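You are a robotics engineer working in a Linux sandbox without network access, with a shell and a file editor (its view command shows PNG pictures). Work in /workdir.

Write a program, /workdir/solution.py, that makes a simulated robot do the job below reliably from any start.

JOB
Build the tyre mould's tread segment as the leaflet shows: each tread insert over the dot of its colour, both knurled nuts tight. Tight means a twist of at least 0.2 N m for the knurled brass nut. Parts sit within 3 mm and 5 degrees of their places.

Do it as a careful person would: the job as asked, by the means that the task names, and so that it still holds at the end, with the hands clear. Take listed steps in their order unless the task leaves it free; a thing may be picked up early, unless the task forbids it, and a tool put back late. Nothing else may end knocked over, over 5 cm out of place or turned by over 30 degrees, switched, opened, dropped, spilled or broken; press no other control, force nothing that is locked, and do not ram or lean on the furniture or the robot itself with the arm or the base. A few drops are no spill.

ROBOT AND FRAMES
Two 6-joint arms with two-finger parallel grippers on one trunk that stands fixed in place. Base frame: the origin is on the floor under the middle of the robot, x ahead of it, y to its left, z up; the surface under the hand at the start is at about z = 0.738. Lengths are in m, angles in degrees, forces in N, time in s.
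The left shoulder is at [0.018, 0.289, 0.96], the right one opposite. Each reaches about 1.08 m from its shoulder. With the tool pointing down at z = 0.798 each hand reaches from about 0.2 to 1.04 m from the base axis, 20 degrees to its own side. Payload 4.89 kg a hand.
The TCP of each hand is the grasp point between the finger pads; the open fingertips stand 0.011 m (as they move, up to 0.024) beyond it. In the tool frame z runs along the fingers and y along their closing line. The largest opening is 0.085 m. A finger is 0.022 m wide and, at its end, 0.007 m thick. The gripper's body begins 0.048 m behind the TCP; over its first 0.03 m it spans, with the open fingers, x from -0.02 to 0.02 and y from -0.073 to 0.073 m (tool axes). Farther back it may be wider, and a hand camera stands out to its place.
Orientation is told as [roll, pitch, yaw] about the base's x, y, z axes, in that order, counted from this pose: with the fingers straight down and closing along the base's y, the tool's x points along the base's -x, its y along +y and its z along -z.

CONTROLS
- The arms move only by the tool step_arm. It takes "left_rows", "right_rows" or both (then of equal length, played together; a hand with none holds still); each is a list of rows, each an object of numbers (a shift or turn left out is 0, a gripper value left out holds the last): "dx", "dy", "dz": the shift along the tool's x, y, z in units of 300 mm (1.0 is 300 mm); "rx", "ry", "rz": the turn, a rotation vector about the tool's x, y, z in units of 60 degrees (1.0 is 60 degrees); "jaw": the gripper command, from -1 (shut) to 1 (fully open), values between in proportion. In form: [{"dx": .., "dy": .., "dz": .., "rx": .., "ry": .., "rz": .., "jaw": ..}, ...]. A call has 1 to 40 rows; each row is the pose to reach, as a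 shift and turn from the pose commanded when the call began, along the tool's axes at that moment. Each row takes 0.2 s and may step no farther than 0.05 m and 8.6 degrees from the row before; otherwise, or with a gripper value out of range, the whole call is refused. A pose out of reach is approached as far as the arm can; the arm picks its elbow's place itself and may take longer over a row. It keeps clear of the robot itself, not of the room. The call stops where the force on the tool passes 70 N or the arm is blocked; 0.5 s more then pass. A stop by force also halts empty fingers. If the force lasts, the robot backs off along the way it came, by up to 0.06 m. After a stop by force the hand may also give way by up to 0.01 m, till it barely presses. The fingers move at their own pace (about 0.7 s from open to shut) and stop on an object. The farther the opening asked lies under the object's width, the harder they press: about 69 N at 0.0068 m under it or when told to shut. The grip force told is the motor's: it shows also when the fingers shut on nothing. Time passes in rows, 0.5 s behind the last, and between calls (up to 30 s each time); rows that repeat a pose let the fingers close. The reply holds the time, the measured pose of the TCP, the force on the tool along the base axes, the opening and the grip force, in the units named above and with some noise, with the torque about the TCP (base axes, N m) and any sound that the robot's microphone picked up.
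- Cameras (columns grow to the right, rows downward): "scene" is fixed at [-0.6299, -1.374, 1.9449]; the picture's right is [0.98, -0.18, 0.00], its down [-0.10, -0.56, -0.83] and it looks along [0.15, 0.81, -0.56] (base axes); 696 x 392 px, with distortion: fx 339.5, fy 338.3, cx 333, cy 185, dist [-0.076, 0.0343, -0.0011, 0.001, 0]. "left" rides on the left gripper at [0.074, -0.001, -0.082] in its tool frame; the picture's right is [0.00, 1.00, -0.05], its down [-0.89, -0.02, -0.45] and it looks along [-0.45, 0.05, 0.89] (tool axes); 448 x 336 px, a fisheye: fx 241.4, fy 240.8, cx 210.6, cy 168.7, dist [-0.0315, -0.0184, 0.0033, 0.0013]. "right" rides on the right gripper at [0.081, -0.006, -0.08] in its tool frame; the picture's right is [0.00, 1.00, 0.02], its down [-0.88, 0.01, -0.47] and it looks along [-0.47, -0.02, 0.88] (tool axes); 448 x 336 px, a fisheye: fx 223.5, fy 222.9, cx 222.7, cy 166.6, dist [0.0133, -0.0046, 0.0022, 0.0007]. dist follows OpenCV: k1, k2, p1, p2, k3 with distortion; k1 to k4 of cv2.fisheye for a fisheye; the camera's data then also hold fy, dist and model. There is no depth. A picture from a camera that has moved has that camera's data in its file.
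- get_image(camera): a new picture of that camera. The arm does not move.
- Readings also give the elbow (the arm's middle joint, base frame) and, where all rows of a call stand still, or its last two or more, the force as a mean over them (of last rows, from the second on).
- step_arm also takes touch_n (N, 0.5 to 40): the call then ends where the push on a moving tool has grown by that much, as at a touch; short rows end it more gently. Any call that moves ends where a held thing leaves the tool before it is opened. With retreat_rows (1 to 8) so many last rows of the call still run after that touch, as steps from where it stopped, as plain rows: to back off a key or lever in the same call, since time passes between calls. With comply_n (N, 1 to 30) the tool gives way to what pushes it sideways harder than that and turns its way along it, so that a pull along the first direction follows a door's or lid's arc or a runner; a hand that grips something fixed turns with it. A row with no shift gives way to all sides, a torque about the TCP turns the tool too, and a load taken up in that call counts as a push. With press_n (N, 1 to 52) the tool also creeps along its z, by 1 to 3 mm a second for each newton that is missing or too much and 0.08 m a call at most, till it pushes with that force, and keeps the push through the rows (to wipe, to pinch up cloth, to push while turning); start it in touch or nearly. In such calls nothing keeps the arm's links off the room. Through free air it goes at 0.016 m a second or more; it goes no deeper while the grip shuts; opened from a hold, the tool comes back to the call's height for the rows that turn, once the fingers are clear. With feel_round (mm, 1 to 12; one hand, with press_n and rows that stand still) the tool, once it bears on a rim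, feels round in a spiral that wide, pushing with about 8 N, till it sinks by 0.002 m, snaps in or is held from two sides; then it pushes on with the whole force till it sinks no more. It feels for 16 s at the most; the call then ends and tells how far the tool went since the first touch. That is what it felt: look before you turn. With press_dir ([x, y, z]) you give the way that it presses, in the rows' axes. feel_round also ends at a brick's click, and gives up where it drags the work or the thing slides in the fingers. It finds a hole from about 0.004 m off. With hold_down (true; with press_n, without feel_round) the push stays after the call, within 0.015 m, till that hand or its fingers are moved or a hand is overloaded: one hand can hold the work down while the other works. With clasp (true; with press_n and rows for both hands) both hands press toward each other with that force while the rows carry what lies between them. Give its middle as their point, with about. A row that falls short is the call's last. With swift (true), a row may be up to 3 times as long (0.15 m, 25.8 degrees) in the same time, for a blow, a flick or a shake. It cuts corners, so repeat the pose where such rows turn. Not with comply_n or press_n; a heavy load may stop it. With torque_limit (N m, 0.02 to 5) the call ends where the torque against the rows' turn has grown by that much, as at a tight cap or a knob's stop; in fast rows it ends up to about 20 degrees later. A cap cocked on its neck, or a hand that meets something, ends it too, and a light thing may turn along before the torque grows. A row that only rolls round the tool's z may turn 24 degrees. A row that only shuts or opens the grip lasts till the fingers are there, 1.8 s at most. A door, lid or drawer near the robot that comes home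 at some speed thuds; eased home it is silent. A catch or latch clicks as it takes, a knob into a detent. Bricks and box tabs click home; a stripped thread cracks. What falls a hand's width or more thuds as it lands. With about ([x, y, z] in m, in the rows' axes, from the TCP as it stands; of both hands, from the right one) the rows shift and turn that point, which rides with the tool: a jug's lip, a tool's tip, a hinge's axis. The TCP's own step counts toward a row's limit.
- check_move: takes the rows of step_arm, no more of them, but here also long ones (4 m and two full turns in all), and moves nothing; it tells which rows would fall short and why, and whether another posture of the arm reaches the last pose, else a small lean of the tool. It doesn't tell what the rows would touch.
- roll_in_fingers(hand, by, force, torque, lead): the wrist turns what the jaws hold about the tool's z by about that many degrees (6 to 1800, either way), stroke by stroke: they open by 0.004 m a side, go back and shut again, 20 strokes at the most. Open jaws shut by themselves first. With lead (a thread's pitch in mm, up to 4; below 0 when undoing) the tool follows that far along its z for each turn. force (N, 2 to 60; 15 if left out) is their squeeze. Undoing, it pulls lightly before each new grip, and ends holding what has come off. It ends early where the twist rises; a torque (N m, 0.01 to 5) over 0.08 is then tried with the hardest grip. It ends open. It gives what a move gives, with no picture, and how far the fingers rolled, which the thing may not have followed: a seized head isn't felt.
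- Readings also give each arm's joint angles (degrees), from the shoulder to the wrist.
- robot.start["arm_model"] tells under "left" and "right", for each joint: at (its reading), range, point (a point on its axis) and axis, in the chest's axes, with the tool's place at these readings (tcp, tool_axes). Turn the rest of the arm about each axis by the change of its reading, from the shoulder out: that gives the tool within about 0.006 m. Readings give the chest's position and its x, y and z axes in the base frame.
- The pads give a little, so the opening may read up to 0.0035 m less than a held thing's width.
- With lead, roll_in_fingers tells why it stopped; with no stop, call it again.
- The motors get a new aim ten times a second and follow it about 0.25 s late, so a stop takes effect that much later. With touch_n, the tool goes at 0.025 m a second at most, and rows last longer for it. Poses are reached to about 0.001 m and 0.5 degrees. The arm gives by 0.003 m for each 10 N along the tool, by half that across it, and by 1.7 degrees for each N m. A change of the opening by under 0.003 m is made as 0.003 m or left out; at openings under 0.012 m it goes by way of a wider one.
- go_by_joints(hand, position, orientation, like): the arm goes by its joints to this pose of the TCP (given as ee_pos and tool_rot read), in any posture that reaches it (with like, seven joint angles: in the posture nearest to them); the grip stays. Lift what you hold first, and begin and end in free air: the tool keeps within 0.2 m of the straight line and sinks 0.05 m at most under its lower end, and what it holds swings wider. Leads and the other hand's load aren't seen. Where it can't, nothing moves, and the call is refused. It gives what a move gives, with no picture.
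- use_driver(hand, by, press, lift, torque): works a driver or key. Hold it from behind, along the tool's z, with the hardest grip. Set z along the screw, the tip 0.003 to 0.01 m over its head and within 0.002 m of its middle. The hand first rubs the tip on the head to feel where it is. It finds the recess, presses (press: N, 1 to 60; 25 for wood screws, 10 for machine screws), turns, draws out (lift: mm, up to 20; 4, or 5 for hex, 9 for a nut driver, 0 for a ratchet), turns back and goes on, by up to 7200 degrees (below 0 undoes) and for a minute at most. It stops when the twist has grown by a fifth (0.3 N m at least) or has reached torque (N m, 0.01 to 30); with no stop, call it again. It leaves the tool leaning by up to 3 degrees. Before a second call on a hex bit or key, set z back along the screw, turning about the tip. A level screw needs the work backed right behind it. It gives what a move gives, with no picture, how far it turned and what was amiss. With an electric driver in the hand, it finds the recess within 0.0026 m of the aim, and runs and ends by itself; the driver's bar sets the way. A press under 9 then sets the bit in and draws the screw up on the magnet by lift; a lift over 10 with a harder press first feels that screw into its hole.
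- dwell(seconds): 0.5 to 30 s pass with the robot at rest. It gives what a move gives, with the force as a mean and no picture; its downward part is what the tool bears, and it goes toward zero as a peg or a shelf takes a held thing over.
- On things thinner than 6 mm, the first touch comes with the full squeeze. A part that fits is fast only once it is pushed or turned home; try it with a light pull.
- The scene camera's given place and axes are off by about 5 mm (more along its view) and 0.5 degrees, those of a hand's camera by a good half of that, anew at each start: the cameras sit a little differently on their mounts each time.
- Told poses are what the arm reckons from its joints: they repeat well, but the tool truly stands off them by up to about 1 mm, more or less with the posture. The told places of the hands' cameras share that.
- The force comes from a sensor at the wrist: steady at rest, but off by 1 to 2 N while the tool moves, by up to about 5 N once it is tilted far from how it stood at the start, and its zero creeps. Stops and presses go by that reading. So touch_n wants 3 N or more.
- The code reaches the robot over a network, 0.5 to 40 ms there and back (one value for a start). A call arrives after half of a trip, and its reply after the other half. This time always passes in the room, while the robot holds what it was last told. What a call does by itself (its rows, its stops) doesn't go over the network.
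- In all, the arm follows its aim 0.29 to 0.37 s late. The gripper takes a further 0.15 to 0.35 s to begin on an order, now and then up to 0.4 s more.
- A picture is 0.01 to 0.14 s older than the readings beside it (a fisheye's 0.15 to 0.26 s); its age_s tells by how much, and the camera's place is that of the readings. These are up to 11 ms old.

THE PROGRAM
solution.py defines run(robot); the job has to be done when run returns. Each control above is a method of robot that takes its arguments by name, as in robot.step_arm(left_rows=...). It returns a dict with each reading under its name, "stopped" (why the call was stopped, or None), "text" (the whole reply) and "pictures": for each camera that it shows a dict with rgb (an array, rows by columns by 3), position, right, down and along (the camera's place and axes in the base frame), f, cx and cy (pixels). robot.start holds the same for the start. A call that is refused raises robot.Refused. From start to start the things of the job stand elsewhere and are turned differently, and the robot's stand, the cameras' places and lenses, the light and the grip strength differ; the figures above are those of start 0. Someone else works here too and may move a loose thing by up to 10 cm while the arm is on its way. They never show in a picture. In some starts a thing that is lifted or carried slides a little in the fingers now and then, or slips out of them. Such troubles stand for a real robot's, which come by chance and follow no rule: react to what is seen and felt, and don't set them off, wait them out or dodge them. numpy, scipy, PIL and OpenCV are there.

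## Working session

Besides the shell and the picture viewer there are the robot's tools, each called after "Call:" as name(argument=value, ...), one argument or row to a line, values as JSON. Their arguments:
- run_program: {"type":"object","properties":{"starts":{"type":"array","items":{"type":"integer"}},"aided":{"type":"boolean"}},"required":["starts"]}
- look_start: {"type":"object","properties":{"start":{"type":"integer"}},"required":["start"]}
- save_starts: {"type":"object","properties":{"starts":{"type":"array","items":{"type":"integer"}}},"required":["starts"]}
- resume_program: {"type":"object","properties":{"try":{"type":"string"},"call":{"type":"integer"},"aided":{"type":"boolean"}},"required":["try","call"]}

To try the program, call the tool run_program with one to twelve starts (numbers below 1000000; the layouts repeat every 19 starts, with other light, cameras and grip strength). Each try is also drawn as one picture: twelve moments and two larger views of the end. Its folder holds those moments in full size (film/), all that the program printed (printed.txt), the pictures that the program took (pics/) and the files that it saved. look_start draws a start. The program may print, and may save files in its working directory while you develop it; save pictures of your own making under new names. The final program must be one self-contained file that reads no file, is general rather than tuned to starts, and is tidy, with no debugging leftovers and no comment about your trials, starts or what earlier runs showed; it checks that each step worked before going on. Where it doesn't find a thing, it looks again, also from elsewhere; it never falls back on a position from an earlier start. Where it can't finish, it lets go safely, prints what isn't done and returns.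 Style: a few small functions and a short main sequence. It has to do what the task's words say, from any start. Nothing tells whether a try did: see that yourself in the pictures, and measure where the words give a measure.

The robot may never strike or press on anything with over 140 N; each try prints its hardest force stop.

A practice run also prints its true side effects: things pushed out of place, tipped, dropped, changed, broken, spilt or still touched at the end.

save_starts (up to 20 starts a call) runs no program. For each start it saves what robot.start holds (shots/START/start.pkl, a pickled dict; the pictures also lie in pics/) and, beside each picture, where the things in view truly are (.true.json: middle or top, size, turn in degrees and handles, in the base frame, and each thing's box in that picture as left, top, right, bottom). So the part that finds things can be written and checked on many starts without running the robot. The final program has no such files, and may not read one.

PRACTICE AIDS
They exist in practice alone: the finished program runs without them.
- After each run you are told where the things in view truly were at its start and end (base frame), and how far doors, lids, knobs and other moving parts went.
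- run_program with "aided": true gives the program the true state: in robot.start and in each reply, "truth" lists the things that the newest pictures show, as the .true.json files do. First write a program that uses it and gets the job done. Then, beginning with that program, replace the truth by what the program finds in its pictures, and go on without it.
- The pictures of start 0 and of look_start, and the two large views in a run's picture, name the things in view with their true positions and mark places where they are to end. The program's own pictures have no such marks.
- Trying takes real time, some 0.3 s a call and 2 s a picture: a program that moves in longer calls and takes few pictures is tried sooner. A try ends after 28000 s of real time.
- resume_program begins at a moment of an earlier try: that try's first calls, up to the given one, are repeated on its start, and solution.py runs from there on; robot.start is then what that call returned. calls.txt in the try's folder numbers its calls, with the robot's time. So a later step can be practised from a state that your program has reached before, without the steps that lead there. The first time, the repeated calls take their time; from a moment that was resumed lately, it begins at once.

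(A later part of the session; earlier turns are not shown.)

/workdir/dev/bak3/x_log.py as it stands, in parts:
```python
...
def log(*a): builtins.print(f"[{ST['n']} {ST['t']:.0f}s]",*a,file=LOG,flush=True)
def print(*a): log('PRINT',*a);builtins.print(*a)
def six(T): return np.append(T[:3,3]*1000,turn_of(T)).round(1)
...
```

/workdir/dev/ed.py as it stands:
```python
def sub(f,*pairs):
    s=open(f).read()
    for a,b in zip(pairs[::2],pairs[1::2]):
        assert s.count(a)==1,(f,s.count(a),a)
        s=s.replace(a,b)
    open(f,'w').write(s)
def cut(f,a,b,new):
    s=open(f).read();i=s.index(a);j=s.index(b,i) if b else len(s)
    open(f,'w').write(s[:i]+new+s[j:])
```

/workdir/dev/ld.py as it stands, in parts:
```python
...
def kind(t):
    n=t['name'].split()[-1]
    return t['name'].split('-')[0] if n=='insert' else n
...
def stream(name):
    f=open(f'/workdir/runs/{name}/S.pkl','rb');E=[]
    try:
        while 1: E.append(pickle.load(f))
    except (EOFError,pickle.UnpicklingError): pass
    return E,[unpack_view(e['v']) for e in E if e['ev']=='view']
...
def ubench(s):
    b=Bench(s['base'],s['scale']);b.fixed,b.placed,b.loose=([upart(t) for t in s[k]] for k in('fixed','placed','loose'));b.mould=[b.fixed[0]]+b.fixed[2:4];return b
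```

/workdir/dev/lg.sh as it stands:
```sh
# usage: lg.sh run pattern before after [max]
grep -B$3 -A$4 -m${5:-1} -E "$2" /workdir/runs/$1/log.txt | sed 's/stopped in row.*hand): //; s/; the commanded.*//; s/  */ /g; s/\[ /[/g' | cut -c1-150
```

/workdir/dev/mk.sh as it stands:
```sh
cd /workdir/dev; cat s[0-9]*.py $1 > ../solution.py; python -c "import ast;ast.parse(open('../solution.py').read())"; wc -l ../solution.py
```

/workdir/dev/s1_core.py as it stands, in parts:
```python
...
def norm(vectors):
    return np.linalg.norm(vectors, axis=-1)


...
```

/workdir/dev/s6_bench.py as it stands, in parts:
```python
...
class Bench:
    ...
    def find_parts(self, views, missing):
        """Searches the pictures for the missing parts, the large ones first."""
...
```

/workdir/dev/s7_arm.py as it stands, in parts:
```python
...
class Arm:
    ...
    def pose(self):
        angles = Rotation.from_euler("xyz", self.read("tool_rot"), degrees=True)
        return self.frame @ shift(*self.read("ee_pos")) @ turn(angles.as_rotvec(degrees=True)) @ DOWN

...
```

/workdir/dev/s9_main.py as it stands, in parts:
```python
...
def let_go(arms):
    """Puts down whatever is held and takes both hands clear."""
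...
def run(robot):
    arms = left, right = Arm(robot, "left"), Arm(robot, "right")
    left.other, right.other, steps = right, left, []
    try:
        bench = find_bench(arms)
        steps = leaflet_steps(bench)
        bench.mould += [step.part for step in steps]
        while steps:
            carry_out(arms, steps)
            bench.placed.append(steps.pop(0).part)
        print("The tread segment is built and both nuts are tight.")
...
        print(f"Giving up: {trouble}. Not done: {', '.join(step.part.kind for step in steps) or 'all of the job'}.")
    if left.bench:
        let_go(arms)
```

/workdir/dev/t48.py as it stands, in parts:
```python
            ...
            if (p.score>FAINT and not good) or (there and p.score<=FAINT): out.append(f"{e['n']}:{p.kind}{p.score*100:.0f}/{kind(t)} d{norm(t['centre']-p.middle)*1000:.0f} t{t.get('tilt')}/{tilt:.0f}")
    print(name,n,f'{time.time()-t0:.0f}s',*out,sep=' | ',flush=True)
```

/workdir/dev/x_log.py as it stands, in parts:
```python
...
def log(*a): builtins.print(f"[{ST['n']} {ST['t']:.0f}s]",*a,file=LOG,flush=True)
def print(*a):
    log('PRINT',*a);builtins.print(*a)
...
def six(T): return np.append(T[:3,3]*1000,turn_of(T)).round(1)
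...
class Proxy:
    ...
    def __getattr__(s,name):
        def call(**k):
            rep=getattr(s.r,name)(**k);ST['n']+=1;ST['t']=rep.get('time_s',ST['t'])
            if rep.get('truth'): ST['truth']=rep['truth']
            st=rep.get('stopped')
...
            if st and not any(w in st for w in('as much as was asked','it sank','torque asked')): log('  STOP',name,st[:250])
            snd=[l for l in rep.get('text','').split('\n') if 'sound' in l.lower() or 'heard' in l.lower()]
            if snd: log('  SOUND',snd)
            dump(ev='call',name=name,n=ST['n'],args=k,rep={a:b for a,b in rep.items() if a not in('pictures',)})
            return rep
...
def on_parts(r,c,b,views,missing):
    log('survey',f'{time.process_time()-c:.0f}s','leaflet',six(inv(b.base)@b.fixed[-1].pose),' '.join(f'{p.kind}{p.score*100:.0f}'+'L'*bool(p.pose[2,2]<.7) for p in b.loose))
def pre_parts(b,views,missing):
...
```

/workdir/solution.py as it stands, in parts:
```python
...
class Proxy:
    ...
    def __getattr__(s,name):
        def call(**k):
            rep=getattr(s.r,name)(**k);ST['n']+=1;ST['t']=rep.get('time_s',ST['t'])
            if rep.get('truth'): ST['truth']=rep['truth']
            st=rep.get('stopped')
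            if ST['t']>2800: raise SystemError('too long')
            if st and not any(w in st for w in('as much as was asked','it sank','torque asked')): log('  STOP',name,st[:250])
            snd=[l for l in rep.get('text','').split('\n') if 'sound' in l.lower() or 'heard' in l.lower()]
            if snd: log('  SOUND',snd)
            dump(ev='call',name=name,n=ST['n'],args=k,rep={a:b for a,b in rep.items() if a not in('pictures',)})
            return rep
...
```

```bash
cd /workdir/dev; python - <<'E'
from ed import *
sub('s9_main.py','''    except (Failed, Lost) as trouble:''','''    except Exception as trouble:''','''    finally:
        if left.bench:
            let_go(arms)
''','''    if left.bench:
        let_go(arms)
''')
sub('x_log.py',"def print(*a): log('PRINT',*a);builtins.print(*a)","""def print(*a):
    log('PRINT',*a);builtins.print(*a)
    if 'Giving up' in a[0] and 'Lost' not in traceback.format_exc()[-200:]: log(traceback.format_exc());builtins.print('CRASH')""",
"if ST['t']>2800: raise SystemError('too long')","if ST['t']>3200 and not ST.get('cut'): ST['cut']=1;raise SystemError('too long')")
E
cat x_log.py x_drop.py > x_both.py
cat > t50.py <<'E'
from ld import *
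name=sys.argv[1]
E,V=stream(name)
e=[e for e in E if e['ev']=='survey'][0]
b=ubench(e['state']);vs=[V[i] for i in e['views']];t0=time.time();b.find_parts(vs,e['missing'])
T=[]
for v in vs[::-1]:
    for t in v.truth:
        if kind(t) in e['missing'] and all(norm(np.subtract(t['centre'],u['centre']))>.005 for u in T): T.append(t)
ok=lambda p,t:p.kind==kind(t) and norm(t['centre']-p.middle)<.007
print(name,f'{time.time()-t0:.0f}s',len(T),'missed',[kind(t) for t in T if not any(ok(p,t) for p in b.loose)],'false',[f'{p.kind}{p.score*100:.0f}' for p in b.loose if not any(ok(p,t) for t in T)],'tilt',[p.kind for p in b.loose for t in T if ok(p,t) and p.kind!='dowel' and abs((t.get('tilt') or 0)-np.degrees(np.arccos(p.pose[2,2]*.9999)))>15])
E
export OMP_NUM_THREADS=1 OPENBLAS_NUM_THREADS=1; ls ../runs | grep -E "013_|015_start(9|1[0-6])" | timeout 570 xargs -P2 -n1 python t50.py
```

```text
013_start1 37s 18 missed [] false ['nut43'] tilt []
013_start0 42s 19 missed [] false [] tilt []
013_start17 40s 19 missed [] false ['dowel26'] tilt []
013_start14 48s 18 missed [] false ['nut65', 'dowel28', 'dowel29'] tilt []
013_start18 27s 19 missed [] false [] tilt []
013_start2 39s 18 missed [] false ['nut74'] tilt []
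013_start3 45s 17 missed [] false ['nut75', 'nut75'] tilt []
013_start4 59s 18 missed [] false ['nut73'] tilt []
013_start5 35s 18 missed [] false ['nut68', 'dowel36'] tilt []
013_start7 27s 19 missed [] false [] tilt []
013_start6 49s 17 missed [] false ['nut87', 'nut80', 'dowel25'] tilt []
015_start10 38s 18 missed [] false ['nut88', 'dowel31', 'dowel32'] tilt []
013_start8 64s 17 missed [] false ['nut85', 'nut78'] tilt []
015_start11 37s 19 missed [] false [] tilt []
015_start12 40s 18 missed [] false ['nut67', 'dowel35'] tilt []
015_start13 39s 17 missed [] false ['nut85', 'nut84'] tilt []
015_start15 30s 18 missed [] false ['nut79'] tilt []
015_start16 36s 17 missed [] false ['nut88', 'nut88'] tilt []
015_start9 43s 18 missed [] false ['nut72', 'pin32'] tilt []
```

```bash
cd /workdir/dev; bash mk.sh x_log.py
```

```text
1355 ../solution.py
```

Call:
run_program(
  starts=[100,101,102,103,104,105,106,107,108,109,110,112],
  aided=true,
)

```text
start 100: the program ran to its end; ended at 2016 s after 945 calls; force stops 0; side effects: none; picture: runs/016_start100/film.png
truly, at the start (base frame, m): red-dot tread insert middle [0.512, 0.362, 0.774], turned 170.0 degrees; brass stud pin middle [0.646, 0.076, 0.758], turned 76.0 degrees; yellow-dot tread insert middle [0.432, 0.365, 0.77], turned -90.0 degrees; brass stud pin middle [0.384, -0.194, 0.758], turned -125.0 degrees; green-dot tread insert middle [0.574, 0.483, 0.766], turned 20.0 degrees; blue-dot tread insert middle [0.423, 0.429, 0.771], turned -50.0 degrees; brass stud pin middle [0.678, -0.06, 0.758], turned -5.0 degrees; white-dot tread insert middle [0.337, 0.407, 0.774], turned -60.0 degrees; brass stud pin middle [0.625, 0.041, 0.769], turned -77.0 degrees; steel dowel middle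 [0.321, 0.104, 0.758], turned -114.0 degrees; steel dowel middle [0.442, 0.095, 0.769], turned 39.0 degrees; steel dowel middle [0.505, -0.161, 0.769], turned 70.0 degrees; steel dowel middle [0.394, -0.093, 0.758], turned -141.0 degrees; blue shoulder plate middle [0.341, 0.237, 0.778], turned -46.0 degrees; black end clamp middle [0.629, -0.025, 0.777], turned 163.0 degrees; blue shoulder plate middle [0.419, 0.055, 0.78], turned 105.0 degrees
truly, at the end (base frame, m): red-dot tread insert middle [0.507, 0.226, 0.795], turned -79.0 degrees; brass stud pin middle [0.513, 0.191, 0.801], turned 12.0 degrees; yellow-dot tread insert middle [0.513, 0.191, 0.791], turned -79.0 degrees; brass stud pin middle [0.526, 0.116, 0.801], turned -41.0 degrees; green-dot tread insert middle [0.52, 0.155, 0.789], turned -80.0 degrees; blue-dot tread insert middle [0.527, 0.116, 0.791], turned -80.0 degrees; brass stud pin middle [0.534, 0.082, 0.808], turned 112.0 degrees; white-dot tread insert middle [0.534, 0.082, 0.795], turned -80.0 degrees; brass stud pin middle [0.507, 0.227, 0.807], turned -141.0 degrees; blue shoulder plate middle [0.554, 0.162, 0.8], turned -80.0 degrees; black end clamp middle [0.5, 0.261, 0.798], turned 100.0 degrees; blue shoulder plate middle [0.486, 0.148, 0.8], turned -80.0 degrees; black end clamp middle [0.54, 0.048, 0.798], turned -80.0 degrees; knurled brass nut middle [0.5, 0.267, 0.826], turned -82.0 degrees; knurled brass nut middle [0.54, 0.043, 0.826], turned -65.0 degrees; teal work t-shirt middle [0.55, 0.88, 0.759], its own corners (two of the hem, then the upper outer ends) [[0.478, 1.027, 0.757], [0.568, 1.044, 0.759], [0.639, 0.953, 0.759], [0.442, 0.917, 0.758]], the middle of its top edge [0.518, 1.061, 0.751], 29% lying open
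Trying again: the fingers did not find the yellow.
Trying again: the plate slipped out of the fingers.
Trying again: the fingers did not find the plate.
Trying again: the plate slipped out of the fingers.
Trying again: the fingers did not find the plate.
The tread segment is built and both nuts are tight.

start 101: the program ran to its end; ended at 1427 s after 638 calls; force stops 0; side effects: none; picture: runs/016_start101/film.png
truly, at the start (base frame, m): red-dot tread insert middle [0.645, 0.233, 0.769], turned -170.0 degrees; brass stud pin middle [0.389, -0.078, 0.752], turned -143.0 degrees; yellow-dot tread insert middle [0.421, 0.323, 0.765], turned 168.0 degrees; brass stud pin middle [0.613, -0.271, 0.763], turned -158.0 degrees; green-dot tread insert middle [0.61, 0.37, 0.763], turned 157.0 degrees; blue-dot tread insert middle [0.512, 0.333, 0.765], turned 11.0 degrees; brass stud pin middle [0.692, -0.144, 0.752], turned -167.0 degrees; white-dot tread insert middle [0.503, 0.227, 0.769], turned -90.0 degrees; brass stud pin middle [0.417, -0.189, 0.752], turned 96.0 degrees; steel dowel middle [0.632, -0.223, 0.764], turned -5.0 degrees; steel dowel middle [0.393, -0.24, 0.752], turned 168.0 degrees; steel dowel middle [0.722, -0.293, 0.752], turned 180.0 degrees; steel dowel middle [0.413, -0.253, 0.743], turned -84.0 degrees; blue shoulder plate middle [0.413, 0.162, 0.775], turned -84.0 degrees; black end clamp middle [0.676, -0.077, 0.772], turned 102.0 degrees; blue shoulder plate middle [0.445, -0.088, 0.775], turned 86.0 degrees
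truly, at the end (base frame, m): red-dot tread insert middle [0.556, 0.094, 0.79], turned -85.0 degrees; brass stud pin middle [0.56, 0.058, 0.796], turned -76.0 degrees; yellow-dot tread insert middle [0.56, 0.058, 0.786], turned -84.0 degrees; brass stud pin middle [0.556, 0.094, 0.803], turned 118.0 degrees; green-dot tread insert middle [0.563, 0.02, 0.784], turned -85.0 degrees; blue-dot tread insert middle [0.567, -0.021, 0.787], turned -84.0 degrees; brass stud pin middle [0.571, -0.057, 0.804], turned -87.0 degrees; white-dot tread insert middle [0.571, -0.057, 0.79], turned -84.0 degrees; brass stud pin middle [0.567, -0.021, 0.796], turned -20.0 degrees; blue shoulder plate middle [0.528, 0.016, 0.796], turned -85.0 degrees; black end clamp middle [0.574, -0.092, 0.793], turned -84.0 degrees; blue shoulder plate middle [0.599, 0.023, 0.796], turned 95.0 degrees; black end clamp middle [0.552, 0.131, 0.793], turned 95.0 degrees; knurled brass nut middle [0.574, -0.098, 0.822], turned 28.0 degrees; knurled brass nut middle [0.552, 0.137, 0.822], turned -170.0 degrees; teal work t-shirt middle [0.651, 0.739, 0.753], its own corners (two of the hem, then the upper outer ends) [[0.591, 0.892, 0.751], [0.682, 0.901, 0.752], [0.745, 0.804, 0.753], [0.546, 0.785, 0.752]], the middle of its top edge [0.633, 0.922, 0.744], 29% lying open
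The tread segment is built and both nuts are tight.

start 102: the program ran to its end; ended at 1521 s after 684 calls; force stops 0; side effects: none; picture: runs/016_start102/film.png
truly, at the start (base frame, m): red-dot tread insert middle [0.597, 0.23, 0.76], turned -88.0 degrees; brass stud pin middle [0.438, -0.315, 0.755], turned 105.0 degrees; yellow-dot tread insert middle [0.414, 0.215, 0.756], turned 175.0 degrees; brass stud pin middle [0.624, -0.135, 0.744], turned -119.0 degrees; green-dot tread insert middle [0.594, 0.359, 0.743], turned 177.0 degrees; blue-dot tread insert middle [0.48, 0.294, 0.757], turned -95.0 degrees; brass stud pin middle [0.576, -0.337, 0.755], turned -138.0 degrees; white-dot tread insert middle [0.417, 0.287, 0.76], turned -162.0 degrees; brass stud pin middle [0.378, -0.248, 0.755], turned -47.0 degrees; steel dowel middle [0.345, -0.051, 0.744], turned -62.0 degrees; steel dowel middle [0.592, -0.111, 0.755], turned -62.0 degrees; steel dowel middle [0.6, -0.048, 0.755], turned -61.0 degrees; steel dowel middle [0.637, -0.166, 0.744], turned -143.0 degrees; blue shoulder plate middle [0.36, 0.096, 0.764], turned -48.0 degrees; black end clamp middle [0.583, -0.259, 0.763], turned -168.0 degrees; blue shoulder plate middle [0.409, -0.096, 0.766], turned -92.0 degrees
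truly, at the end (base frame, m): red-dot tread insert middle [0.523, 0.06, 0.781], turned -92.0 degrees; brass stud pin middle [0.518, -0.053, 0.787], turned 10.0 degrees; yellow-dot tread insert middle [0.522, 0.025, 0.777], turned -92.0 degrees; brass stud pin middle [0.517, -0.088, 0.794], turned 9.0 degrees; green-dot tread insert middle [0.52, -0.013, 0.775], turned -93.0 degrees; blue-dot tread insert middle [0.518, -0.052, 0.778], turned -93.0 degrees; brass stud pin middle [0.522, 0.025, 0.787], turned -51.0 degrees; white-dot tread insert middle [0.517, -0.088, 0.781], turned -92.0 degrees; brass stud pin middle [0.523, 0.06, 0.794], turned 41.0 degrees; blue shoulder plate middle [0.485, -0.012, 0.787], turned -92.0 degrees; black end clamp middle [0.525, 0.096, 0.784], turned 88.0 degrees; blue shoulder plate middle [0.555, -0.015, 0.787], turned -92.0 degrees; black end clamp middle [0.515, -0.122, 0.784], turned -92.0 degrees; knurled brass nut middle [0.525, 0.102, 0.812], turned -30.0 degrees; knurled brass nut middle [0.515, -0.128, 0.812], turned -169.0 degrees; teal work t-shirt middle [0.71, 0.687, 0.745], its own corners (two of the hem, then the upper outer ends) [[0.672, 0.847, 0.743], [0.764, 0.843, 0.745], [0.812, 0.738, 0.745], [0.612, 0.747, 0.744]], the middle of its top edge [0.718, 0.871, 0.737], 29% lying open
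The tread segment is built and both nuts are tight.

start 103: the program ran to its end; ended at 1828 s after 856 calls; force stops 0; side effects: none; picture: runs/016_start103/film.png
truly, at the start (base frame, m): red-dot tread insert middle [0.762, 0.182, 0.777], turned -51.0 degrees; brass stud pin middle [0.497, -0.049, 0.759], turned 155.0 degrees; yellow-dot tread insert middle [0.552, 0.289, 0.773], turned -2.0 degrees; brass stud pin middle [0.703, -0.206, 0.771], turned 107.0 degrees; green-dot tread insert middle [0.7, 0.315, 0.771], turned -77.0 degrees; blue-dot tread insert middle [0.677, 0.168, 0.773], turned -82.0 degrees; brass stud pin middle [0.478, -0.224, 0.759], turned -113.0 degrees; white-dot tread insert middle [0.651, 0.25, 0.777], turned -69.0 degrees; brass stud pin middle [0.529, -0.247, 0.771], turned 179.0 degrees; steel dowel middle [0.536, -0.278, 0.772], turned -167.0 degrees; steel dowel middle [0.493, -0.267, 0.76], turned 176.0 degrees; steel dowel middle [0.782, -0.175, 0.772], turned 89.0 degrees; steel dowel middle [0.725, -0.353, 0.772], turned 5.0 degrees; blue shoulder plate middle [0.534, 0.09, 0.783], turned -153.0 degrees; black end clamp middle [0.785, -0.314, 0.78], turned -159.0 degrees; blue shoulder plate middle [0.568, -0.164, 0.783], turned 94.0 degrees
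truly, at the end (base frame, m): red-dot tread insert middle [0.676, 0.044, 0.798], turned -89.0 degrees; brass stud pin middle [0.678, -0.11, 0.812], turned -120.0 degrees; yellow-dot tread insert middle [0.676, 0.007, 0.794], turned -89.0 degrees; brass stud pin middle [0.675, 0.044, 0.812], turned 153.0 degrees; green-dot tread insert middle [0.678, -0.032, 0.792], turned -89.0 degrees; blue-dot tread insert middle [0.678, -0.073, 0.795], turned -89.0 degrees; brass stud pin middle [0.678, -0.073, 0.805], turned -37.0 degrees; white-dot tread insert middle [0.678, -0.11, 0.798], turned -89.0 degrees; brass stud pin middle [0.676, 0.007, 0.804], turned -45.0 degrees; blue shoulder plate middle [0.64, -0.033, 0.804], turned 91.0 degrees; black end clamp middle [0.679, -0.146, 0.802], turned -88.0 degrees; blue shoulder plate middle [0.714, -0.031, 0.804], turned 91.0 degrees; black end clamp middle [0.676, 0.082, 0.802], turned 91.0 degrees; knurled brass nut middle [0.679, -0.152, 0.831], turned -102.0 degrees; knurled brass nut middle [0.675, 0.087, 0.831], turned 165.0 degrees
Trying again: the green slipped out of the fingers.
Trying again: the green slipped out of the fingers.
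Trying again: the white slipped out of the fingers.
The tread segment is built and both nuts are tight.

start 104: the program ran to its end; ended at 1430 s after 619 calls; force stops 0; side effects: none; picture: runs/016_start104/film.png
truly, at the start (base frame, m): red-dot tread insert middle [0.632, 0.116, 0.774], turned 39.0 degrees; brass stud pin middle [0.638, -0.214, 0.768], turned -11.0 degrees; yellow-dot tread insert middle [0.488, 0.165, 0.77], turned 117.0 degrees; brass stud pin middle [0.418, -0.148, 0.768], turned -152.0 degrees; green-dot tread insert middle [0.512, 0.253, 0.763], turned -88.0 degrees; blue-dot tread insert middle [0.555, 0.19, 0.77], turned 87.0 degrees; brass stud pin middle [0.486, -0.35, 0.768], turned 0.0 degrees; white-dot tread insert middle [0.514, 0.101, 0.774], turned -176.0 degrees; brass stud pin middle [0.672, -0.382, 0.757], turned -45.0 degrees; steel dowel middle [0.409, -0.438, 0.769], turned -97.0 degrees; steel dowel middle [0.371, -0.396, 0.757], turned 112.0 degrees; steel dowel middle [0.384, -0.178, 0.748], turned -106.0 degrees; steel dowel middle [0.403, -0.397, 0.769], turned 111.0 degrees; blue shoulder plate middle [0.469, 0.001, 0.78], turned 95.0 degrees; black end clamp middle [0.594, -0.425, 0.777], turned -12.0 degrees; blue shoulder plate middle [0.457, -0.214, 0.78], turned 100.0 degrees
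truly, at the end (base frame, m): red-dot tread insert middle [0.577, -0.046, 0.795], turned -93.0 degrees; brass stud pin middle [0.575, -0.081, 0.801], turned 76.0 degrees; yellow-dot tread insert middle [0.575, -0.082, 0.791], turned -93.0 degrees; brass stud pin middle [0.568, -0.197, 0.809], turned -81.0 degrees; green-dot tread insert middle [0.573, -0.12, 0.789], turned -93.0 degrees; blue-dot tread insert middle [0.57, -0.161, 0.792], turned -93.0 degrees; brass stud pin middle [0.577, -0.046, 0.808], turned 87.0 degrees; white-dot tread insert middle [0.568, -0.197, 0.795], turned -93.0 degrees; brass stud pin middle [0.57, -0.161, 0.801], turned 59.0 degrees; steel dowel middle [0.54, -0.06, 0.779], turned -71.0 degrees; steel dowel middle [0.533, -0.177, 0.779], turned 76.0 degrees; blue shoulder plate middle [0.608, -0.123, 0.801], turned 86.0 degrees; black end clamp middle [0.566, -0.232, 0.798], turned -94.0 degrees; blue shoulder plate middle [0.536, -0.118, 0.801], turned 87.0 degrees; black end clamp middle [0.579, -0.009, 0.798], turned 87.0 degrees; knurled brass nut middle [0.579, -0.003, 0.827], turned -4.0 degrees
The tread segment is built and both nuts are tight.

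start 105: the program ran to its end; ended at 1457 s after 652 calls; force stops 1, the hardest at 70 N; side effects: none; picture: runs/016_start105/film.png
truly, at the start (base frame, m): red-dot tread insert middle [0.537, 0.291, 0.765], turned -15.0 degrees; brass stud pin middle [0.519, -0.3, 0.76], turned 66.0 degrees; yellow-dot tread insert middle [0.417, 0.259, 0.761], turned -68.0 degrees; brass stud pin middle [0.708, -0.042, 0.76], turned 75.0 degrees; green-dot tread insert middle [0.617, 0.296, 0.759], turned 111.0 degrees; blue-dot tread insert middle [0.561, 0.199, 0.761], turned -95.0 degrees; brass stud pin middle [0.443, -0.118, 0.748], turned 126.0 degrees; white-dot tread insert middle [0.636, 0.223, 0.765], turned -69.0 degrees; brass stud pin middle [0.446, -0.268, 0.748], turned -46.0 degrees; steel dowel middle [0.473, -0.267, 0.749], turned -13.0 degrees; steel dowel middle [0.42, -0.238, 0.749], turned 120.0 degrees; steel dowel middle [0.705, -0.177, 0.76], turned -135.0 degrees; steel dowel middle [0.735, -0.188, 0.749], turned -155.0 degrees; blue shoulder plate middle [0.455, 0.116, 0.77], turned 93.0 degrees; black end clamp middle [0.442, -0.183, 0.761], turned 33.0 degrees; blue shoulder plate middle [0.501, -0.127, 0.77], turned 113.0 degrees
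truly, at the end (base frame, m): red-dot tread insert middle [0.592, 0.066, 0.785], turned -84.0 degrees; brass stud pin middle [0.592, 0.066, 0.798], turned 163.0 degrees; yellow-dot tread insert middle [0.596, 0.031, 0.782], turned -83.0 degrees; brass stud pin middle [0.609, -0.08, 0.799], turned 157.0 degrees; green-dot tread insert middle [0.601, -0.005, 0.78], turned -83.0 degrees; blue-dot tread insert middle [0.605, -0.045, 0.782], turned -83.0 degrees; brass stud pin middle [0.596, 0.031, 0.791], turned 162.0 degrees; white-dot tread insert middle [0.61, -0.079, 0.785], turned -83.0 degrees; brass stud pin middle [0.605, -0.045, 0.791], turned 49.0 degrees; blue shoulder plate middle [0.635, -0.001, 0.791], turned 97.0 degrees; black end clamp middle [0.615, -0.114, 0.789], turned -83.0 degrees; blue shoulder plate middle [0.567, -0.009, 0.791], turned -83.0 degrees; black end clamp middle [0.588, 0.103, 0.789], turned 97.0 degrees; knurled brass nut middle [0.615, -0.119, 0.817], turned 68.0 degrees; knurled brass nut middle [0.587, 0.108, 0.817], turned 48.0 degrees; teal work t-shirt middle [0.675, 0.716, 0.75], its own corners (two of the hem, then the upper outer ends) [[0.61, 0.867, 0.748], [0.702, 0.878, 0.749], [0.767, 0.783, 0.749], [0.568, 0.759, 0.749]], the middle of its top edge [0.652, 0.898, 0.741], 29% lying open
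Trying again: the clamp did not go in.
The tread segment is built and both nuts are tight.

start 106: the program ran to its end; ended at 1650 s after 743 calls; force stops 0; side effects: none; picture: runs/016_start106/film.png
truly, at the start (base frame, m): red-dot tread insert middle [0.407, 0.104, 0.773], turned -167.0 degrees; brass stud pin middle [0.656, 0.104, 0.768], turned 127.0 degrees; yellow-dot tread insert middle [0.502, 0.354, 0.77], turned -79.0 degrees; brass stud pin middle [0.676, -0.167, 0.768], turned 128.0 degrees; green-dot tread insert middle [0.548, 0.468, 0.768], turned 11.0 degrees; blue-dot tread insert middle [0.45, 0.423, 0.77], turned 172.0 degrees; brass stud pin middle [0.639, -0.129, 0.768], turned 95.0 degrees; white-dot tread insert middle [0.384, 0.416, 0.773], turned 32.0 degrees; brass stud pin middle [0.659, 0.005, 0.768], turned 150.0 degrees; steel dowel middle [0.684, 0.023, 0.769], turned 96.0 degrees; steel dowel middle [0.418, -0.018, 0.757], turned 45.0 degrees; steel dowel middle [0.71, 0.024, 0.757], turned -86.0 degrees; steel dowel middle [0.427, -0.194, 0.757], turned -162.0 degrees; blue shoulder plate middle [0.397, 0.257, 0.779], turned -83.0 degrees; black end clamp middle [0.657, -0.046, 0.777], turned -146.0 degrees; blue shoulder plate middle [0.476, -0.013, 0.779], turned 85.0 degrees
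truly, at the end (base frame, m): red-dot tread insert middle [0.545, 0.216, 0.795], turned -79.0 degrees; brass stud pin middle [0.567, 0.102, 0.801], turned 67.0 degrees; yellow-dot tread insert middle [0.552, 0.18, 0.791], turned -79.0 degrees; brass stud pin middle [0.573, 0.066, 0.809], turned -145.0 degrees; green-dot tread insert middle [0.559, 0.142, 0.789], turned -79.0 degrees; blue-dot tread insert middle [0.567, 0.102, 0.791], turned -79.0 degrees; brass stud pin middle [0.552, 0.18, 0.801], turned -179.0 degrees; white-dot tread insert middle [0.573, 0.066, 0.795], turned -79.0 degrees; brass stud pin middle [0.546, 0.216, 0.808], turned 178.0 degrees; blue shoulder plate middle [0.524, 0.135, 0.801], turned -79.0 degrees; black end clamp middle [0.538, 0.252, 0.798], turned 100.0 degrees; blue shoulder plate middle [0.595, 0.149, 0.801], turned 101.0 degrees; black end clamp middle [0.581, 0.032, 0.798], turned -79.0 degrees; knurled brass nut middle [0.582, 0.026, 0.827], turned -158.0 degrees; knurled brass nut middle [0.537, 0.258, 0.827], turned -37.0 degrees; teal work t-shirt middle [0.58, 0.867, 0.758], its own corners (two of the hem, then the upper outer ends) [[0.505, 1.013, 0.756], [0.596, 1.031, 0.757], [0.668, 0.94, 0.757], [0.471, 0.902, 0.757]], the middle of its top edge [0.545, 1.047, 0.749], 29% lying open
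Trying again: the fingers did not find the white.
Trying again: the white slipped out of the fingers.
The tread segment is built and both nuts are tight.

start 107: the program ran to its end; ended at 1431 s after 631 calls; force stops 0; side effects: none; picture: runs/016_start107/film.png
truly, at the start (base frame, m): red-dot tread insert middle [0.763, 0.328, 0.758], turned 113.0 degrees; brass stud pin middle [0.387, -0.099, 0.747], turned -103.0 degrees; yellow-dot tread insert middle [0.528, 0.268, 0.759], turned -177.0 degrees; brass stud pin middle [0.708, -0.342, 0.747], turned -66.0 degrees; green-dot tread insert middle [0.715, 0.241, 0.758], turned 3.0 degrees; blue-dot tread insert middle [0.636, 0.291, 0.76], turned 51.0 degrees; brass stud pin middle [0.398, -0.034, 0.747], turned -15.0 degrees; white-dot tread insert middle [0.595, 0.195, 0.763], turned 64.0 degrees; brass stud pin middle [0.593, -0.312, 0.758], turned -99.0 degrees; steel dowel middle [0.672, -0.117, 0.759], turned 39.0 degrees; steel dowel middle [0.688, -0.074, 0.759], turned -154.0 degrees; steel dowel middle [0.461, -0.235, 0.759], turned 73.0 degrees; steel dowel middle [0.447, -0.091, 0.759], turned 1.0 degrees; blue shoulder plate middle [0.508, 0.1, 0.769], turned 79.0 degrees; black end clamp middle [0.672, -0.202, 0.766], turned -27.0 degrees; blue shoulder plate middle [0.469, -0.117, 0.769], turned 71.0 degrees
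truly, at the end (base frame, m): red-dot tread insert middle [0.626, 0.052, 0.784], turned -100.0 degrees; brass stud pin middle [0.621, 0.017, 0.79], turned -53.0 degrees; yellow-dot tread insert middle [0.62, 0.017, 0.781], turned -100.0 degrees; brass stud pin middle [0.601, -0.096, 0.798], turned 29.0 degrees; green-dot tread insert middle [0.614, -0.021, 0.779], turned -100.0 degrees; blue-dot tread insert middle [0.607, -0.06, 0.781], turned -100.0 degrees; brass stud pin middle [0.607, -0.06, 0.79], turned 35.0 degrees; white-dot tread insert middle [0.601, -0.095, 0.784], turned -100.0 degrees; brass stud pin middle [0.626, 0.052, 0.797], turned -4.0 degrees; blue shoulder plate middle [0.579, -0.015, 0.79], turned 80.0 degrees; black end clamp middle [0.633, 0.088, 0.787], turned 80.0 degrees; blue shoulder plate middle [0.649, -0.026, 0.79], turned 80.0 degrees; black end clamp middle [0.595, -0.129, 0.787], turned -99.0 degrees; knurled brass nut middle [0.633, 0.094, 0.816], turned 53.0 degrees; knurled brass nut middle [0.594, -0.135, 0.816], turned -37.0 degrees
The tread segment is built and both nuts are tight.

start 108: the program ran to its end; ended at 1400 s after 616 calls; force stops 0; side effects: none; picture: runs/016_start108/film.png
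truly, at the start (base frame, m): red-dot tread insert middle [0.617, 0.315, 0.763], turned 154.0 degrees; brass stud pin middle [0.406, -0.106, 0.746], turned -140.0 degrees; yellow-dot tread insert middle [0.393, 0.327, 0.759], turned 136.0 degrees; brass stud pin middle [0.654, 0.101, 0.758], turned 129.0 degrees; green-dot tread insert middle [0.471, 0.486, 0.751], turned 98.0 degrees; blue-dot tread insert middle [0.473, 0.394, 0.76], turned 174.0 degrees; brass stud pin middle [0.574, -0.216, 0.758], turned 124.0 degrees; white-dot tread insert middle [0.495, 0.291, 0.763], turned 117.0 degrees; brass stud pin middle [0.457, -0.12, 0.746], turned -166.0 degrees; steel dowel middle [0.649, -0.143, 0.759], turned -65.0 degrees; steel dowel middle [0.45, -0.187, 0.747], turned 80.0 degrees; steel dowel middle [0.433, -0.062, 0.738], turned -75.0 degrees; steel dowel middle [0.523, -0.152, 0.759], turned 92.0 degrees; blue shoulder plate middle [0.382, 0.156, 0.768], turned -17.0 degrees; black end clamp middle [0.711, -0.09, 0.767], turned 157.0 degrees; blue shoulder plate middle [0.47, 0.005, 0.769], turned 92.0 degrees
truly, at the end (base frame, m): red-dot tread insert middle [0.543, 0.196, 0.785], turned -75.0 degrees; brass stud pin middle [0.572, 0.085, 0.791], turned -64.0 degrees; yellow-dot tread insert middle [0.553, 0.16, 0.781], turned -76.0 degrees; brass stud pin middle [0.543, 0.196, 0.798], turned 68.0 degrees; green-dot tread insert middle [0.562, 0.123, 0.779], turned -76.0 degrees; blue-dot tread insert middle [0.572, 0.084, 0.781], turned -76.0 degrees; brass stud pin middle [0.553, 0.16, 0.791], turned -142.0 degrees; white-dot tread insert middle [0.581, 0.049, 0.785], turned -75.0 degrees; brass stud pin middle [0.581, 0.049, 0.798], turned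 -166.0 degrees; blue shoulder plate middle [0.597, 0.132, 0.791], turned -76.0 degrees; black end clamp middle [0.59, 0.015, 0.788], turned -76.0 degrees; blue shoulder plate middle [0.527, 0.114, 0.791], turned 105.0 degrees; black end clamp middle [0.534, 0.232, 0.788], turned 105.0 degrees; knurled brass nut middle [0.533, 0.237, 0.817], turned 114.0 degrees; knurled brass nut middle [0.592, 0.01, 0.817], turned 3.0 degrees; teal work t-shirt middle [0.539, 0.847, 0.748], its own corners (two of the hem, then the upper outer ends) [[0.456, 0.989, 0.746], [0.545, 1.012, 0.747], [0.622, 0.926, 0.747], [0.428, 0.876, 0.747]], the middle of its top edge [0.493, 1.025, 0.739], 29% lying open
The tread segment is built and both nuts are tight.

start 109: the program ran to its end; ended at 1590 s after 729 calls; force stops 0; side effects: none; picture: runs/016_start109/film.png
truly, at the start (base frame, m): red-dot tread insert middle [0.607, 0.296, 0.769], turned -113.0 degrees; brass stud pin middle [0.637, -0.139, 0.764], turned -34.0 degrees; yellow-dot tread insert middle [0.41, 0.34, 0.765], turned -113.0 degrees; brass stud pin middle [0.445, -0.223, 0.764], turned 42.0 degrees; green-dot tread insert middle [0.382, 0.418, 0.759], turned -32.0 degrees; blue-dot tread insert middle [0.49, 0.276, 0.765], turned -80.0 degrees; brass stud pin middle [0.48, -0.172, 0.764], turned 142.0 degrees; white-dot tread insert middle [0.497, 0.351, 0.769], turned -79.0 degrees; brass stud pin middle [0.385, -0.098, 0.752], turned 174.0 degrees; steel dowel middle [0.505, -0.163, 0.764], turned 0.0 degrees; steel dowel middle [0.523, -0.19, 0.764], turned -114.0 degrees; steel dowel middle [0.615, -0.114, 0.764], turned -146.0 degrees; steel dowel middle [0.417, -0.095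, 0.753], turned -31.0 degrees; blue shoulder plate middle [0.388, 0.186, 0.774], turned -160.0 degrees; black end clamp middle [0.367, 0.014, 0.761], turned 150.0 degrees; blue shoulder plate middle [0.465, -0.036, 0.775], turned 120.0 degrees
truly, at the end (base frame, m): red-dot tread insert middle [0.553, 0.148, 0.79], turned -83.0 degrees; brass stud pin middle [0.557, 0.112, 0.796], turned 79.0 degrees; yellow-dot tread insert middle [0.557, 0.112, 0.786], turned -83.0 degrees; brass stud pin middle [0.567, 0.035, 0.796], turned 126.0 degrees; green-dot tread insert middle [0.562, 0.074, 0.784], turned -83.0 degrees; blue-dot tread insert middle [0.567, 0.035, 0.787], turned -83.0 degrees; brass stud pin middle [0.553, 0.148, 0.803], turned -136.0 degrees; white-dot tread insert middle [0.571, -0.001, 0.79], turned -83.0 degrees; brass stud pin middle [0.571, -0.001, 0.803], turned -117.0 degrees; blue shoulder plate middle [0.527, 0.07, 0.796], turned 97.0 degrees; black end clamp middle [0.549, 0.185, 0.793], turned 97.0 degrees; blue shoulder plate middle [0.597, 0.079, 0.796], turned 97.0 degrees; black end clamp middle [0.576, -0.036, 0.793], turned -83.0 degrees; knurled brass nut middle [0.547, 0.19, 0.822], turned -152.0 degrees; knurled brass nut middle [0.576, -0.041, 0.822], turned -5.0 degrees; teal work t-shirt middle [0.632, 0.797, 0.754], its own corners (two of the hem, then the upper outer ends) [[0.567, 0.947, 0.752], [0.659, 0.959, 0.753], [0.724, 0.864, 0.753], [0.525, 0.839, 0.753]], the middle of its top edge [0.609, 0.979, 0.745], 29% lying open
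The tread segment is built and both nuts are tight.

start 110: the program ran to its end; ended at 1809 s after 792 calls; force stops 0; side effects: none; picture: runs/016_start110/film.png
truly, at the start (base frame, m): red-dot tread insert middle [0.558, 0.231, 0.775], turned 92.0 degrees; brass stud pin middle [0.351, -0.2, 0.77], turned 64.0 degrees; yellow-dot tread insert middle [0.36, 0.284, 0.772], turned 1.0 degrees; brass stud pin middle [0.619, -0.26, 0.759], turned 71.0 degrees; green-dot tread insert middle [0.531, 0.382, 0.765], turned -77.0 degrees; blue-dot tread insert middle [0.449, 0.251, 0.772], turned -14.0 degrees; brass stud pin middle [0.51, -0.258, 0.77], turned 6.0 degrees; white-dot tread insert middle [0.441, 0.314, 0.775], turned 99.0 degrees; brass stud pin middle [0.585, -0.056, 0.759], turned 163.0 degrees; steel dowel middle [0.287, -0.013, 0.76], turned -134.0 degrees; steel dowel middle [0.484, -0.276, 0.771], turned 154.0 degrees; steel dowel middle [0.265, -0.123, 0.76], turned -49.0 degrees; steel dowel middle [0.54, -0.155, 0.771], turned 32.0 degrees; blue shoulder plate middle [0.342, 0.157, 0.781], turned -145.0 degrees; black end clamp middle [0.528, -0.194, 0.779], turned 58.0 degrees; blue shoulder plate middle [0.358, -0.095, 0.781], turned -110.0 degrees
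truly, at the end (base frame, m): red-dot tread insert middle [0.483, 0.087, 0.796], turned -94.0 degrees; brass stud pin middle [0.483, 0.087, 0.809], turned 168.0 degrees; yellow-dot tread insert middle [0.48, 0.052, 0.793], turned -94.0 degrees; brass stud pin middle [0.472, -0.06, 0.81], turned 158.0 degrees; green-dot tread insert middle [0.477, 0.014, 0.791], turned -94.0 degrees; blue-dot tread insert middle [0.475, -0.025, 0.793], turned -94.0 degrees; brass stud pin middle [0.48, 0.052, 0.802], turned 93.0 degrees; white-dot tread insert middle [0.472, -0.06, 0.796], turned -94.0 degrees; brass stud pin middle [0.475, -0.025, 0.802], turned -141.0 degrees; blue shoulder plate middle [0.512, 0.012, 0.802], turned 86.0 degrees; black end clamp middle [0.469, -0.094, 0.799], turned -95.0 degrees; blue shoulder plate middle [0.443, 0.017, 0.802], turned -94.0 degrees; black end clamp middle [0.486, 0.123, 0.799], turned 86.0 degrees; knurled brass nut middle [0.486, 0.128, 0.828], turned 66.0 degrees; knurled brass nut middle [0.469, -0.1, 0.828], turned 51.0 degrees; teal work t-shirt middle [0.67, 0.72, 0.761], its own corners (two of the hem, then the upper outer ends) [[0.633, 0.88, 0.759], [0.725, 0.876, 0.76], [0.773, 0.77, 0.761], [0.573, 0.781, 0.76]], the middle of its top edge [0.68, 0.904, 0.752], 29% lying open
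Trying again: the clamp slipped out of the fingers.
Trying again: the nut did not go in.
Trying again: the nut did not go in.
Trying again: the nut did not go in.
The tread segment is built and both nuts are tight.

start 112: the program ran to its end; ended at 1739 s after 784 calls; force stops 0; side effects: none; picture: runs/016_start112/film.png
truly, at the start (base frame, m): red-dot tread insert middle [0.868, 0.176, 0.76], turned 11.0 degrees; yellow-dot tread insert middle [0.647, 0.231, 0.768], turned 116.0 degrees; brass stud pin middle [0.745, -0.243, 0.766], turned -136.0 degrees; green-dot tread insert middle [0.78, 0.247, 0.766], turned 41.0 degrees; blue-dot tread insert middle [0.583, 0.278, 0.768], turned -91.0 degrees; brass stud pin middle [0.708, -0.264, 0.766], turned 99.0 degrees; white-dot tread insert middle [0.676, 0.296, 0.771], turned -116.0 degrees; brass stud pin middle [0.655, -0.224, 0.748], turned -59.0 degrees; steel dowel middle [0.62, -0.228, 0.756], turned 27.0 degrees; steel dowel middle [0.684, -0.188, 0.767], turned -178.0 degrees; blue shoulder plate middle [0.608, 0.059, 0.777], turned -84.0 degrees; black end clamp middle [0.997, -0.219, 0.763], turned 179.0 degrees; blue shoulder plate middle [0.652, -0.108, 0.777], turned -15.0 degrees; black end clamp middle [0.888, -0.19, 0.775], turned -93.0 degrees; knurled brass nut middle [0.651, -0.29, 0.75], turned -158.0 degrees; knurled brass nut middle [0.692, -0.318, 0.761], turned -153.0 degrees
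truly, at the end (base frame, m): red-dot tread insert middle [0.752, 0.078, 0.792], turned -77.0 degrees; brass stud pin middle [0.778, -0.03, 0.798], turned 72.0 degrees; yellow-dot tread insert middle [0.76, 0.044, 0.788], turned -77.0 degrees; brass stud pin middle [0.752, 0.078, 0.805], turned -34.0 degrees; green-dot tread insert middle [0.769, 0.008, 0.786], turned -77.0 degrees; blue-dot tread insert middle [0.778, -0.03, 0.789], turned -77.0 degrees; brass stud pin middle [0.76, 0.044, 0.798], turned -157.0 degrees; white-dot tread insert middle [0.787, -0.064, 0.792], turned -77.0 degrees; brass stud pin middle [0.786, -0.064, 0.805], turned -88.0 degrees; blue shoulder plate middle [0.736, 0.0, 0.798], turned -76.0 degrees; black end clamp middle [0.794, -0.096, 0.795], turned -76.0 degrees; blue shoulder plate middle [0.803, 0.016, 0.798], turned 103.0 degrees; black end clamp middle [0.744, 0.113, 0.795], turned 104.0 degrees; knurled brass nut middle [0.742, 0.118, 0.823], turned -166.0 degrees
Trying again: the white slipped out of the fingers.
Trying again: the fingers did not find the pin.
The tread segment is built and both nuts are tight.
```

```bash
cd /workdir/dev; bash lg.sh 016_start105 "did not go in" 12 8;  bash lg.sh 016_start105 "STOP.*(70|force)" 4 3; echo; bash lg.sh 016_start110 "== way nut" 1 62
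```

```text
[518 915s] inspect clamp [-0.4 0.1 0. -0.1 0.4 0. ] 0.69 T:[-0.7 0. 0.1] y0 t0/0
[524 923s] revise clamp 0.74 -> clamp 0.59 3 at [157.6 -179.8 -6.4] T:[1.1 1.3 -0.6] y0 t25/18
[524 923s] == way clamp r0w49.1l18 r1w49.1l0 direct
[528 934s] shut 41.1 -> 49.2 F43.6 [0.8 -1.3 -0.3] [-0.1 0.1 -0.1 0.1 0. 0.5]
[531 941s] hold w49.2 T:[-0.8 0.5 1.4] y-0 t7/0
[534 945s] creep [0. -0.4 -51. 0.1 -0. 0. ] [0.4 0. -2.2]
[535 947s] press 12 [1. -0.1 -51. 0.1 -0. 0. ] [-2.3 -1.3 10.8] 
[536 947s] hold w49.2 T:[-0.5 -0.4 0.9] y-0 t6/0
[537 952s] press 18 4 [1.7 -1.8 -33.2 -1.4 0.9 0. ] [0.3 0.1 0. ] it sank and bears again, or is held from two sides
[538 952s] hold w49.2 T:[-0.6 -0.1 1.1] y-0 t6/2
[539 958s] press 18 4 [-0. -2. -32.8 -2.3 3.3 0.6] [0.6 0.3 0.6] it sank and bears again, or is held from two sides
[540 958s] hold w49.2 T:[-0.7 -0.4 0.9] y-1 t5/4
[540 958s] PRINT Trying again: the clamp did not go in.
[543 967s] creep [0.1 0.2 -5.6 -0. -0.3 -0. ] [0.6 0.1 -2. ]
[552 984s] inspect clamp ABSENT T:[-217.3 -0. 0.1] y-180 t0/0
[559 997s] revise clamp 0.40 -> clamp 0.75 3 at [-245.5 -98.1 0.2] T:[0.3 0.2 -0.2] y0 t0/0
[559 997s] == way clamp l0w49.1l0 l0w49.1l0 direct
[562 1005s] shut 41.1 -> 48.7 F43.1 [-1.1 -0.1 1.5] [0.1 -0.2 -0.2 -0.3 -0.1 -0. ]
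[565 1011s] hold w48.7 T:[0.2 -0.1 0.6] y0 t0/0
[567 1015s] creep [-0.3 0.5 -32.5 0. 0. 0. ] [-0.6 0.3 -2.1]
[568 1017s] press 12 [-0.5 0.7 -32.7 0.1 -0. 0.1] [-2.5 2.1 9.3] 
[388 682s] press 12 [-0.4 -0.4 -8.7 -0. 0.1 -0. ] [-2.7 -1.2 13.3] 
[393 692s] creep [0. -0. -12.3 -0.3 -0.1 -0.1] [0.7 0.4 0.7]
[394 694s] press 20 [-1.5 0.3 -12. -0.4 -0.5 -0.1] [1.2 -0.6 20. ] 
[395 696s] press 52 [-2.1 0.4 -6.8 0.1 0.2 -0.2] [0.5 -0.3 49.9] 
[396 699s] STOP step_arm the force on the tool passed its limit at 70 N (the readings are from after the stop)
[396 699s] press 52 [-1.3 0.2 -4.1 0.2 1.2 -0.3] [-2. -0.1 4.6] the force on the tool passed its limit at 70 N (the readings are from after the stop)
[396 699s] pushed dowel 0.1
[403 707s] FOLLOW [-1.1 -0.8 0.1]

[619 1073s] revise nut 0.87 -> nut 0.85 3 at [288.6 -115. -13.8] T:[-0.5 -0.8 -0.6] y0 t0/0
[619 1073s] == way nut r3w27.4l0 r3w27.4l0 direct
[622 1084s] shut 19.4 -> 27.9 F57.7 [0.4 0.3 1.2] [0. -0.1 -0.2 -0.5 0. 0. ]
[625 1089s] hold w27.5 T:[0.7 0. 0.4] y0 t1/0
[627 1092s] creep [0. 0.9 -7.6 0.1 -0. -0. ] [0.8 0.1 0.5]
[628 1094s] press 12 [0. 0.9 -7.6 0.1 -0.2 0.1] [-0.9 1.3 12.6] 
[635 1142s] inspect nut [-1. -0.4 4.2 0. 0. 0. ] 0.85 T:[-0.9 -0.5 4.6] y0 t0/0
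[635 1142s] == way nut l0w27.4l0 l0w27.4l0 direct
[639 1160s] shut 19.4 -> 26.8 F45.1 [-1.3 -3.7 -0.6] [0.2 -0.6 -0.1 0.2 -0. -0. ]
[647 1289s] FOLLOW [0.5 4.8 -1.4]
[647 1289s] inspect nut ABSENT T:[6.3 -0.2 -0.4] y0 t0/0
[654 1300s] revise nut 0.83 -> nut 0.78 3 at [201.9 -203.6 -25.1] T:[-0.5 0.1 -1.2] y0 t0/0
[654 1300s] == way nut r3w27.4l0 r3w27.4l0 direct
[657 1312s] shut 19.4 -> 27.9 F58.3 [0.2 0.5 0. ] [-0.1 -0.1 -0.1 -0.3 0.4 0. ]
[660 1318s] hold w27.9 T:[0.2 -0.2 0.6] y0 t1/0
[663 1322s] creep [0.1 0. -14.3 0. 0.1 0. ] [0.9 0.5 -0.2]
[664 1324s] press 12 [0.6 0.2 -14.1 0. -0. 0. ] [1.8 -1.5 10.4] 
[665 1324s] hold w27.9 T:[0.5 0.4 0.5] y0 t0/0
[666 1340s] press 18 4 [-0.5 0.3 -14.1 -0.1 -0. 0. ] [-2.4 1.5 6.9] 
[667 1340s] hold w27.9 T:[0.5 0. 0.5] y0 t0/0
[668 1358s] press 18 4 [-1.5 0.6 -14.1 0. -0. 0.6] [-2.6 0.5 7.5] 
[669 1358s] hold w27.9 T:[0.6 -0.3 0.5] y0 t0/0
[669 1358s] PRINT Trying again: the nut did not go in.
[672 1366s] creep [0.5 -0.2 -3.1 -0.2 -0.1 0.3] [1.3 0.3 0.2]
[681 1383s] inspect nut ABSENT T:[6.3 -0.2 -0.4] y0 t0/0
[687 1389s] revise nut 0.40 -> nut 0.89 3 at [-245.5 -101.8 -13.8] T:[-0.2 -0.4 -0.6] y0 t0/0
[687 1389s] == way nut l3w27.4l0 l3w27.4l0 direct
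[691 1401s] shut 19.4 -> 27.9 F57.8 [-0.5 -0.7 -0.5] [0.3 -0. 0.6 -0. 0. -0.5]
[694 1405s] hold w27.9 T:[-0.4 -0.5 -0.3] y0 t1/1
[696 1408s] creep [-0. -0.1 -13. 0.1 -0. -0. ] [-1.6 -1.1 0.7]
[697 1410s] press 12 [-0.1 -0.2 -13. 0. -0. 0. ] [-3.7 -0.2 12.5] 
[698 1410s] hold w27.9 T:[-0.2 -0.2 -0.5] y0 t0/0
[699 1427s] press 18 4 [0.5 0.4 -13. 0.1 0. -0.1] [-3.8 -2. 7.4] 
[700 1427s] hold w27.9 T:[-0.4 0.3 -0.5] y0 t0/0
[701 1444s] press 18 4 [1.3 1.1 -13.3 0.2 -0.2 0. ] [-1.5 -3.9 8. ] 
[702 1444s] hold w27.9 T:[0.1 0.2 -0.2] y0 t0/0
[702 1444s] PRINT Trying again: the nut did not go in.
[705 1451s] creep [-0.2 -0.1 -2.2 -0.2 -0. 0.1] [-0.5 -1. -0.4]
[714 1466s] inspect nut ABSENT T:[6.3 -0.2 -0.4] y0 t0/0
[720 1472s] revise nut 0.40 -> nut 0.89 3 at [-245.5 -100.4 -13.8] T:[0.4 -0.4 -0.6] y0 t0/0
[720 1472s] == way nut l3w27.4l0 l3w27.4l0 direct
[723 1482s] shut 19.4 -> 27.9 F58.0 [-0.4 -0.4 -0.1] [0.1 0. -0.1 0. -0. 0.5]
[726 1487s] hold w27.9 T:[-0.3 0.2 0.4] y0 t0/0
[729 1491s] creep [-0.1 -0.1 -14.1 -0.1 -0. 0. ] [-0.8 -1.4 0.9]
[730 1492s] press 12 [-0.1 -0.1 -14.1 -0.2 -0.1 0. ] [-3.4 0.7 12.6] 
[731 1492s] hold w27.9 T:[-0.1 0. 0.6] y0 t0/0
[732 1510s] press 18 4 [-1.2 0.4 -14. -0.2 -0.1 -0.2] [-1.6 1.9 6.8] 
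[733 1510s] hold w27.9 T:[-0.8 0.2 0.5] y0 t0/0
[734 1526s] press 18 4 [-2.1 1.1 -13.9 -0.1 -0.1 0.3] [-3.1 -0.7 7.2] 
[735 1526s] hold w27.9 T:[-0. -0.5 0.4] y0 t0/0
[735 1526s] PRINT Trying again: the nut did not go in.
[738 1534s] creep [-0.8 -0.3 -2.9 0.2 -0. -0.2] [-0.4 -0.7 -1.4]
[747 1549s] FOLLOW [7.6 4.9 -1.5]
[747 1549s] inspect nut [-0.7 -0.7 -0.6 0. -0. -0. ] 0.87 T:[-0.8 -0.6 -0.4] y0 t0/0
[747 1549s] == way nut l5w27.4l0 l5w27.4l0 direct
[750 1561s] shut 19.4 -> 28.4 F58.0 [-3.4 -2.7 -0.4] [-0.1 -0.3 -0.1 0. 0.1 -0. ]
[757 1579s] inspect nut [-0.6 -0.9 -0.2 0. 0. -0. ] 0.86 T:[-0.8 -0.6 -0.4] y0 t0/0
[763 1586s] revise nut 0.40 -> nut 0.88 3 at [-245.1 -100.2 -13.8] T:[0.3 0. -0.6] y0 t0/0
[763 1586s] == way nut l3w27.4l0 l3w27.4l0 direct
[766 1596s] shut 19.4 -> 27.9 F57.7 [-0.3 -0.9 -0.1] [0. -0. -0.1 0. 0. 0. ]
[769 1602s] hold w27.9 T:[-0.4 -0.3 0.5] y0 t0/0
[771 1605s] creep [-0.4 -0.6 -8.7 -0.1 -0. -0. ] [-0.4 -1.3 -0.5]
[772 1607s] press 12 [-0.8 -0.4 -7.3 -0.2 -0.1 -0. ] [-3.3 1.1 12.3] 
[779 1655s] inspect nut [0.7 0.1 4.9 0. 0. -0. ] 0.87 T:[1.3 0. 4.6] y0 t0/0
```

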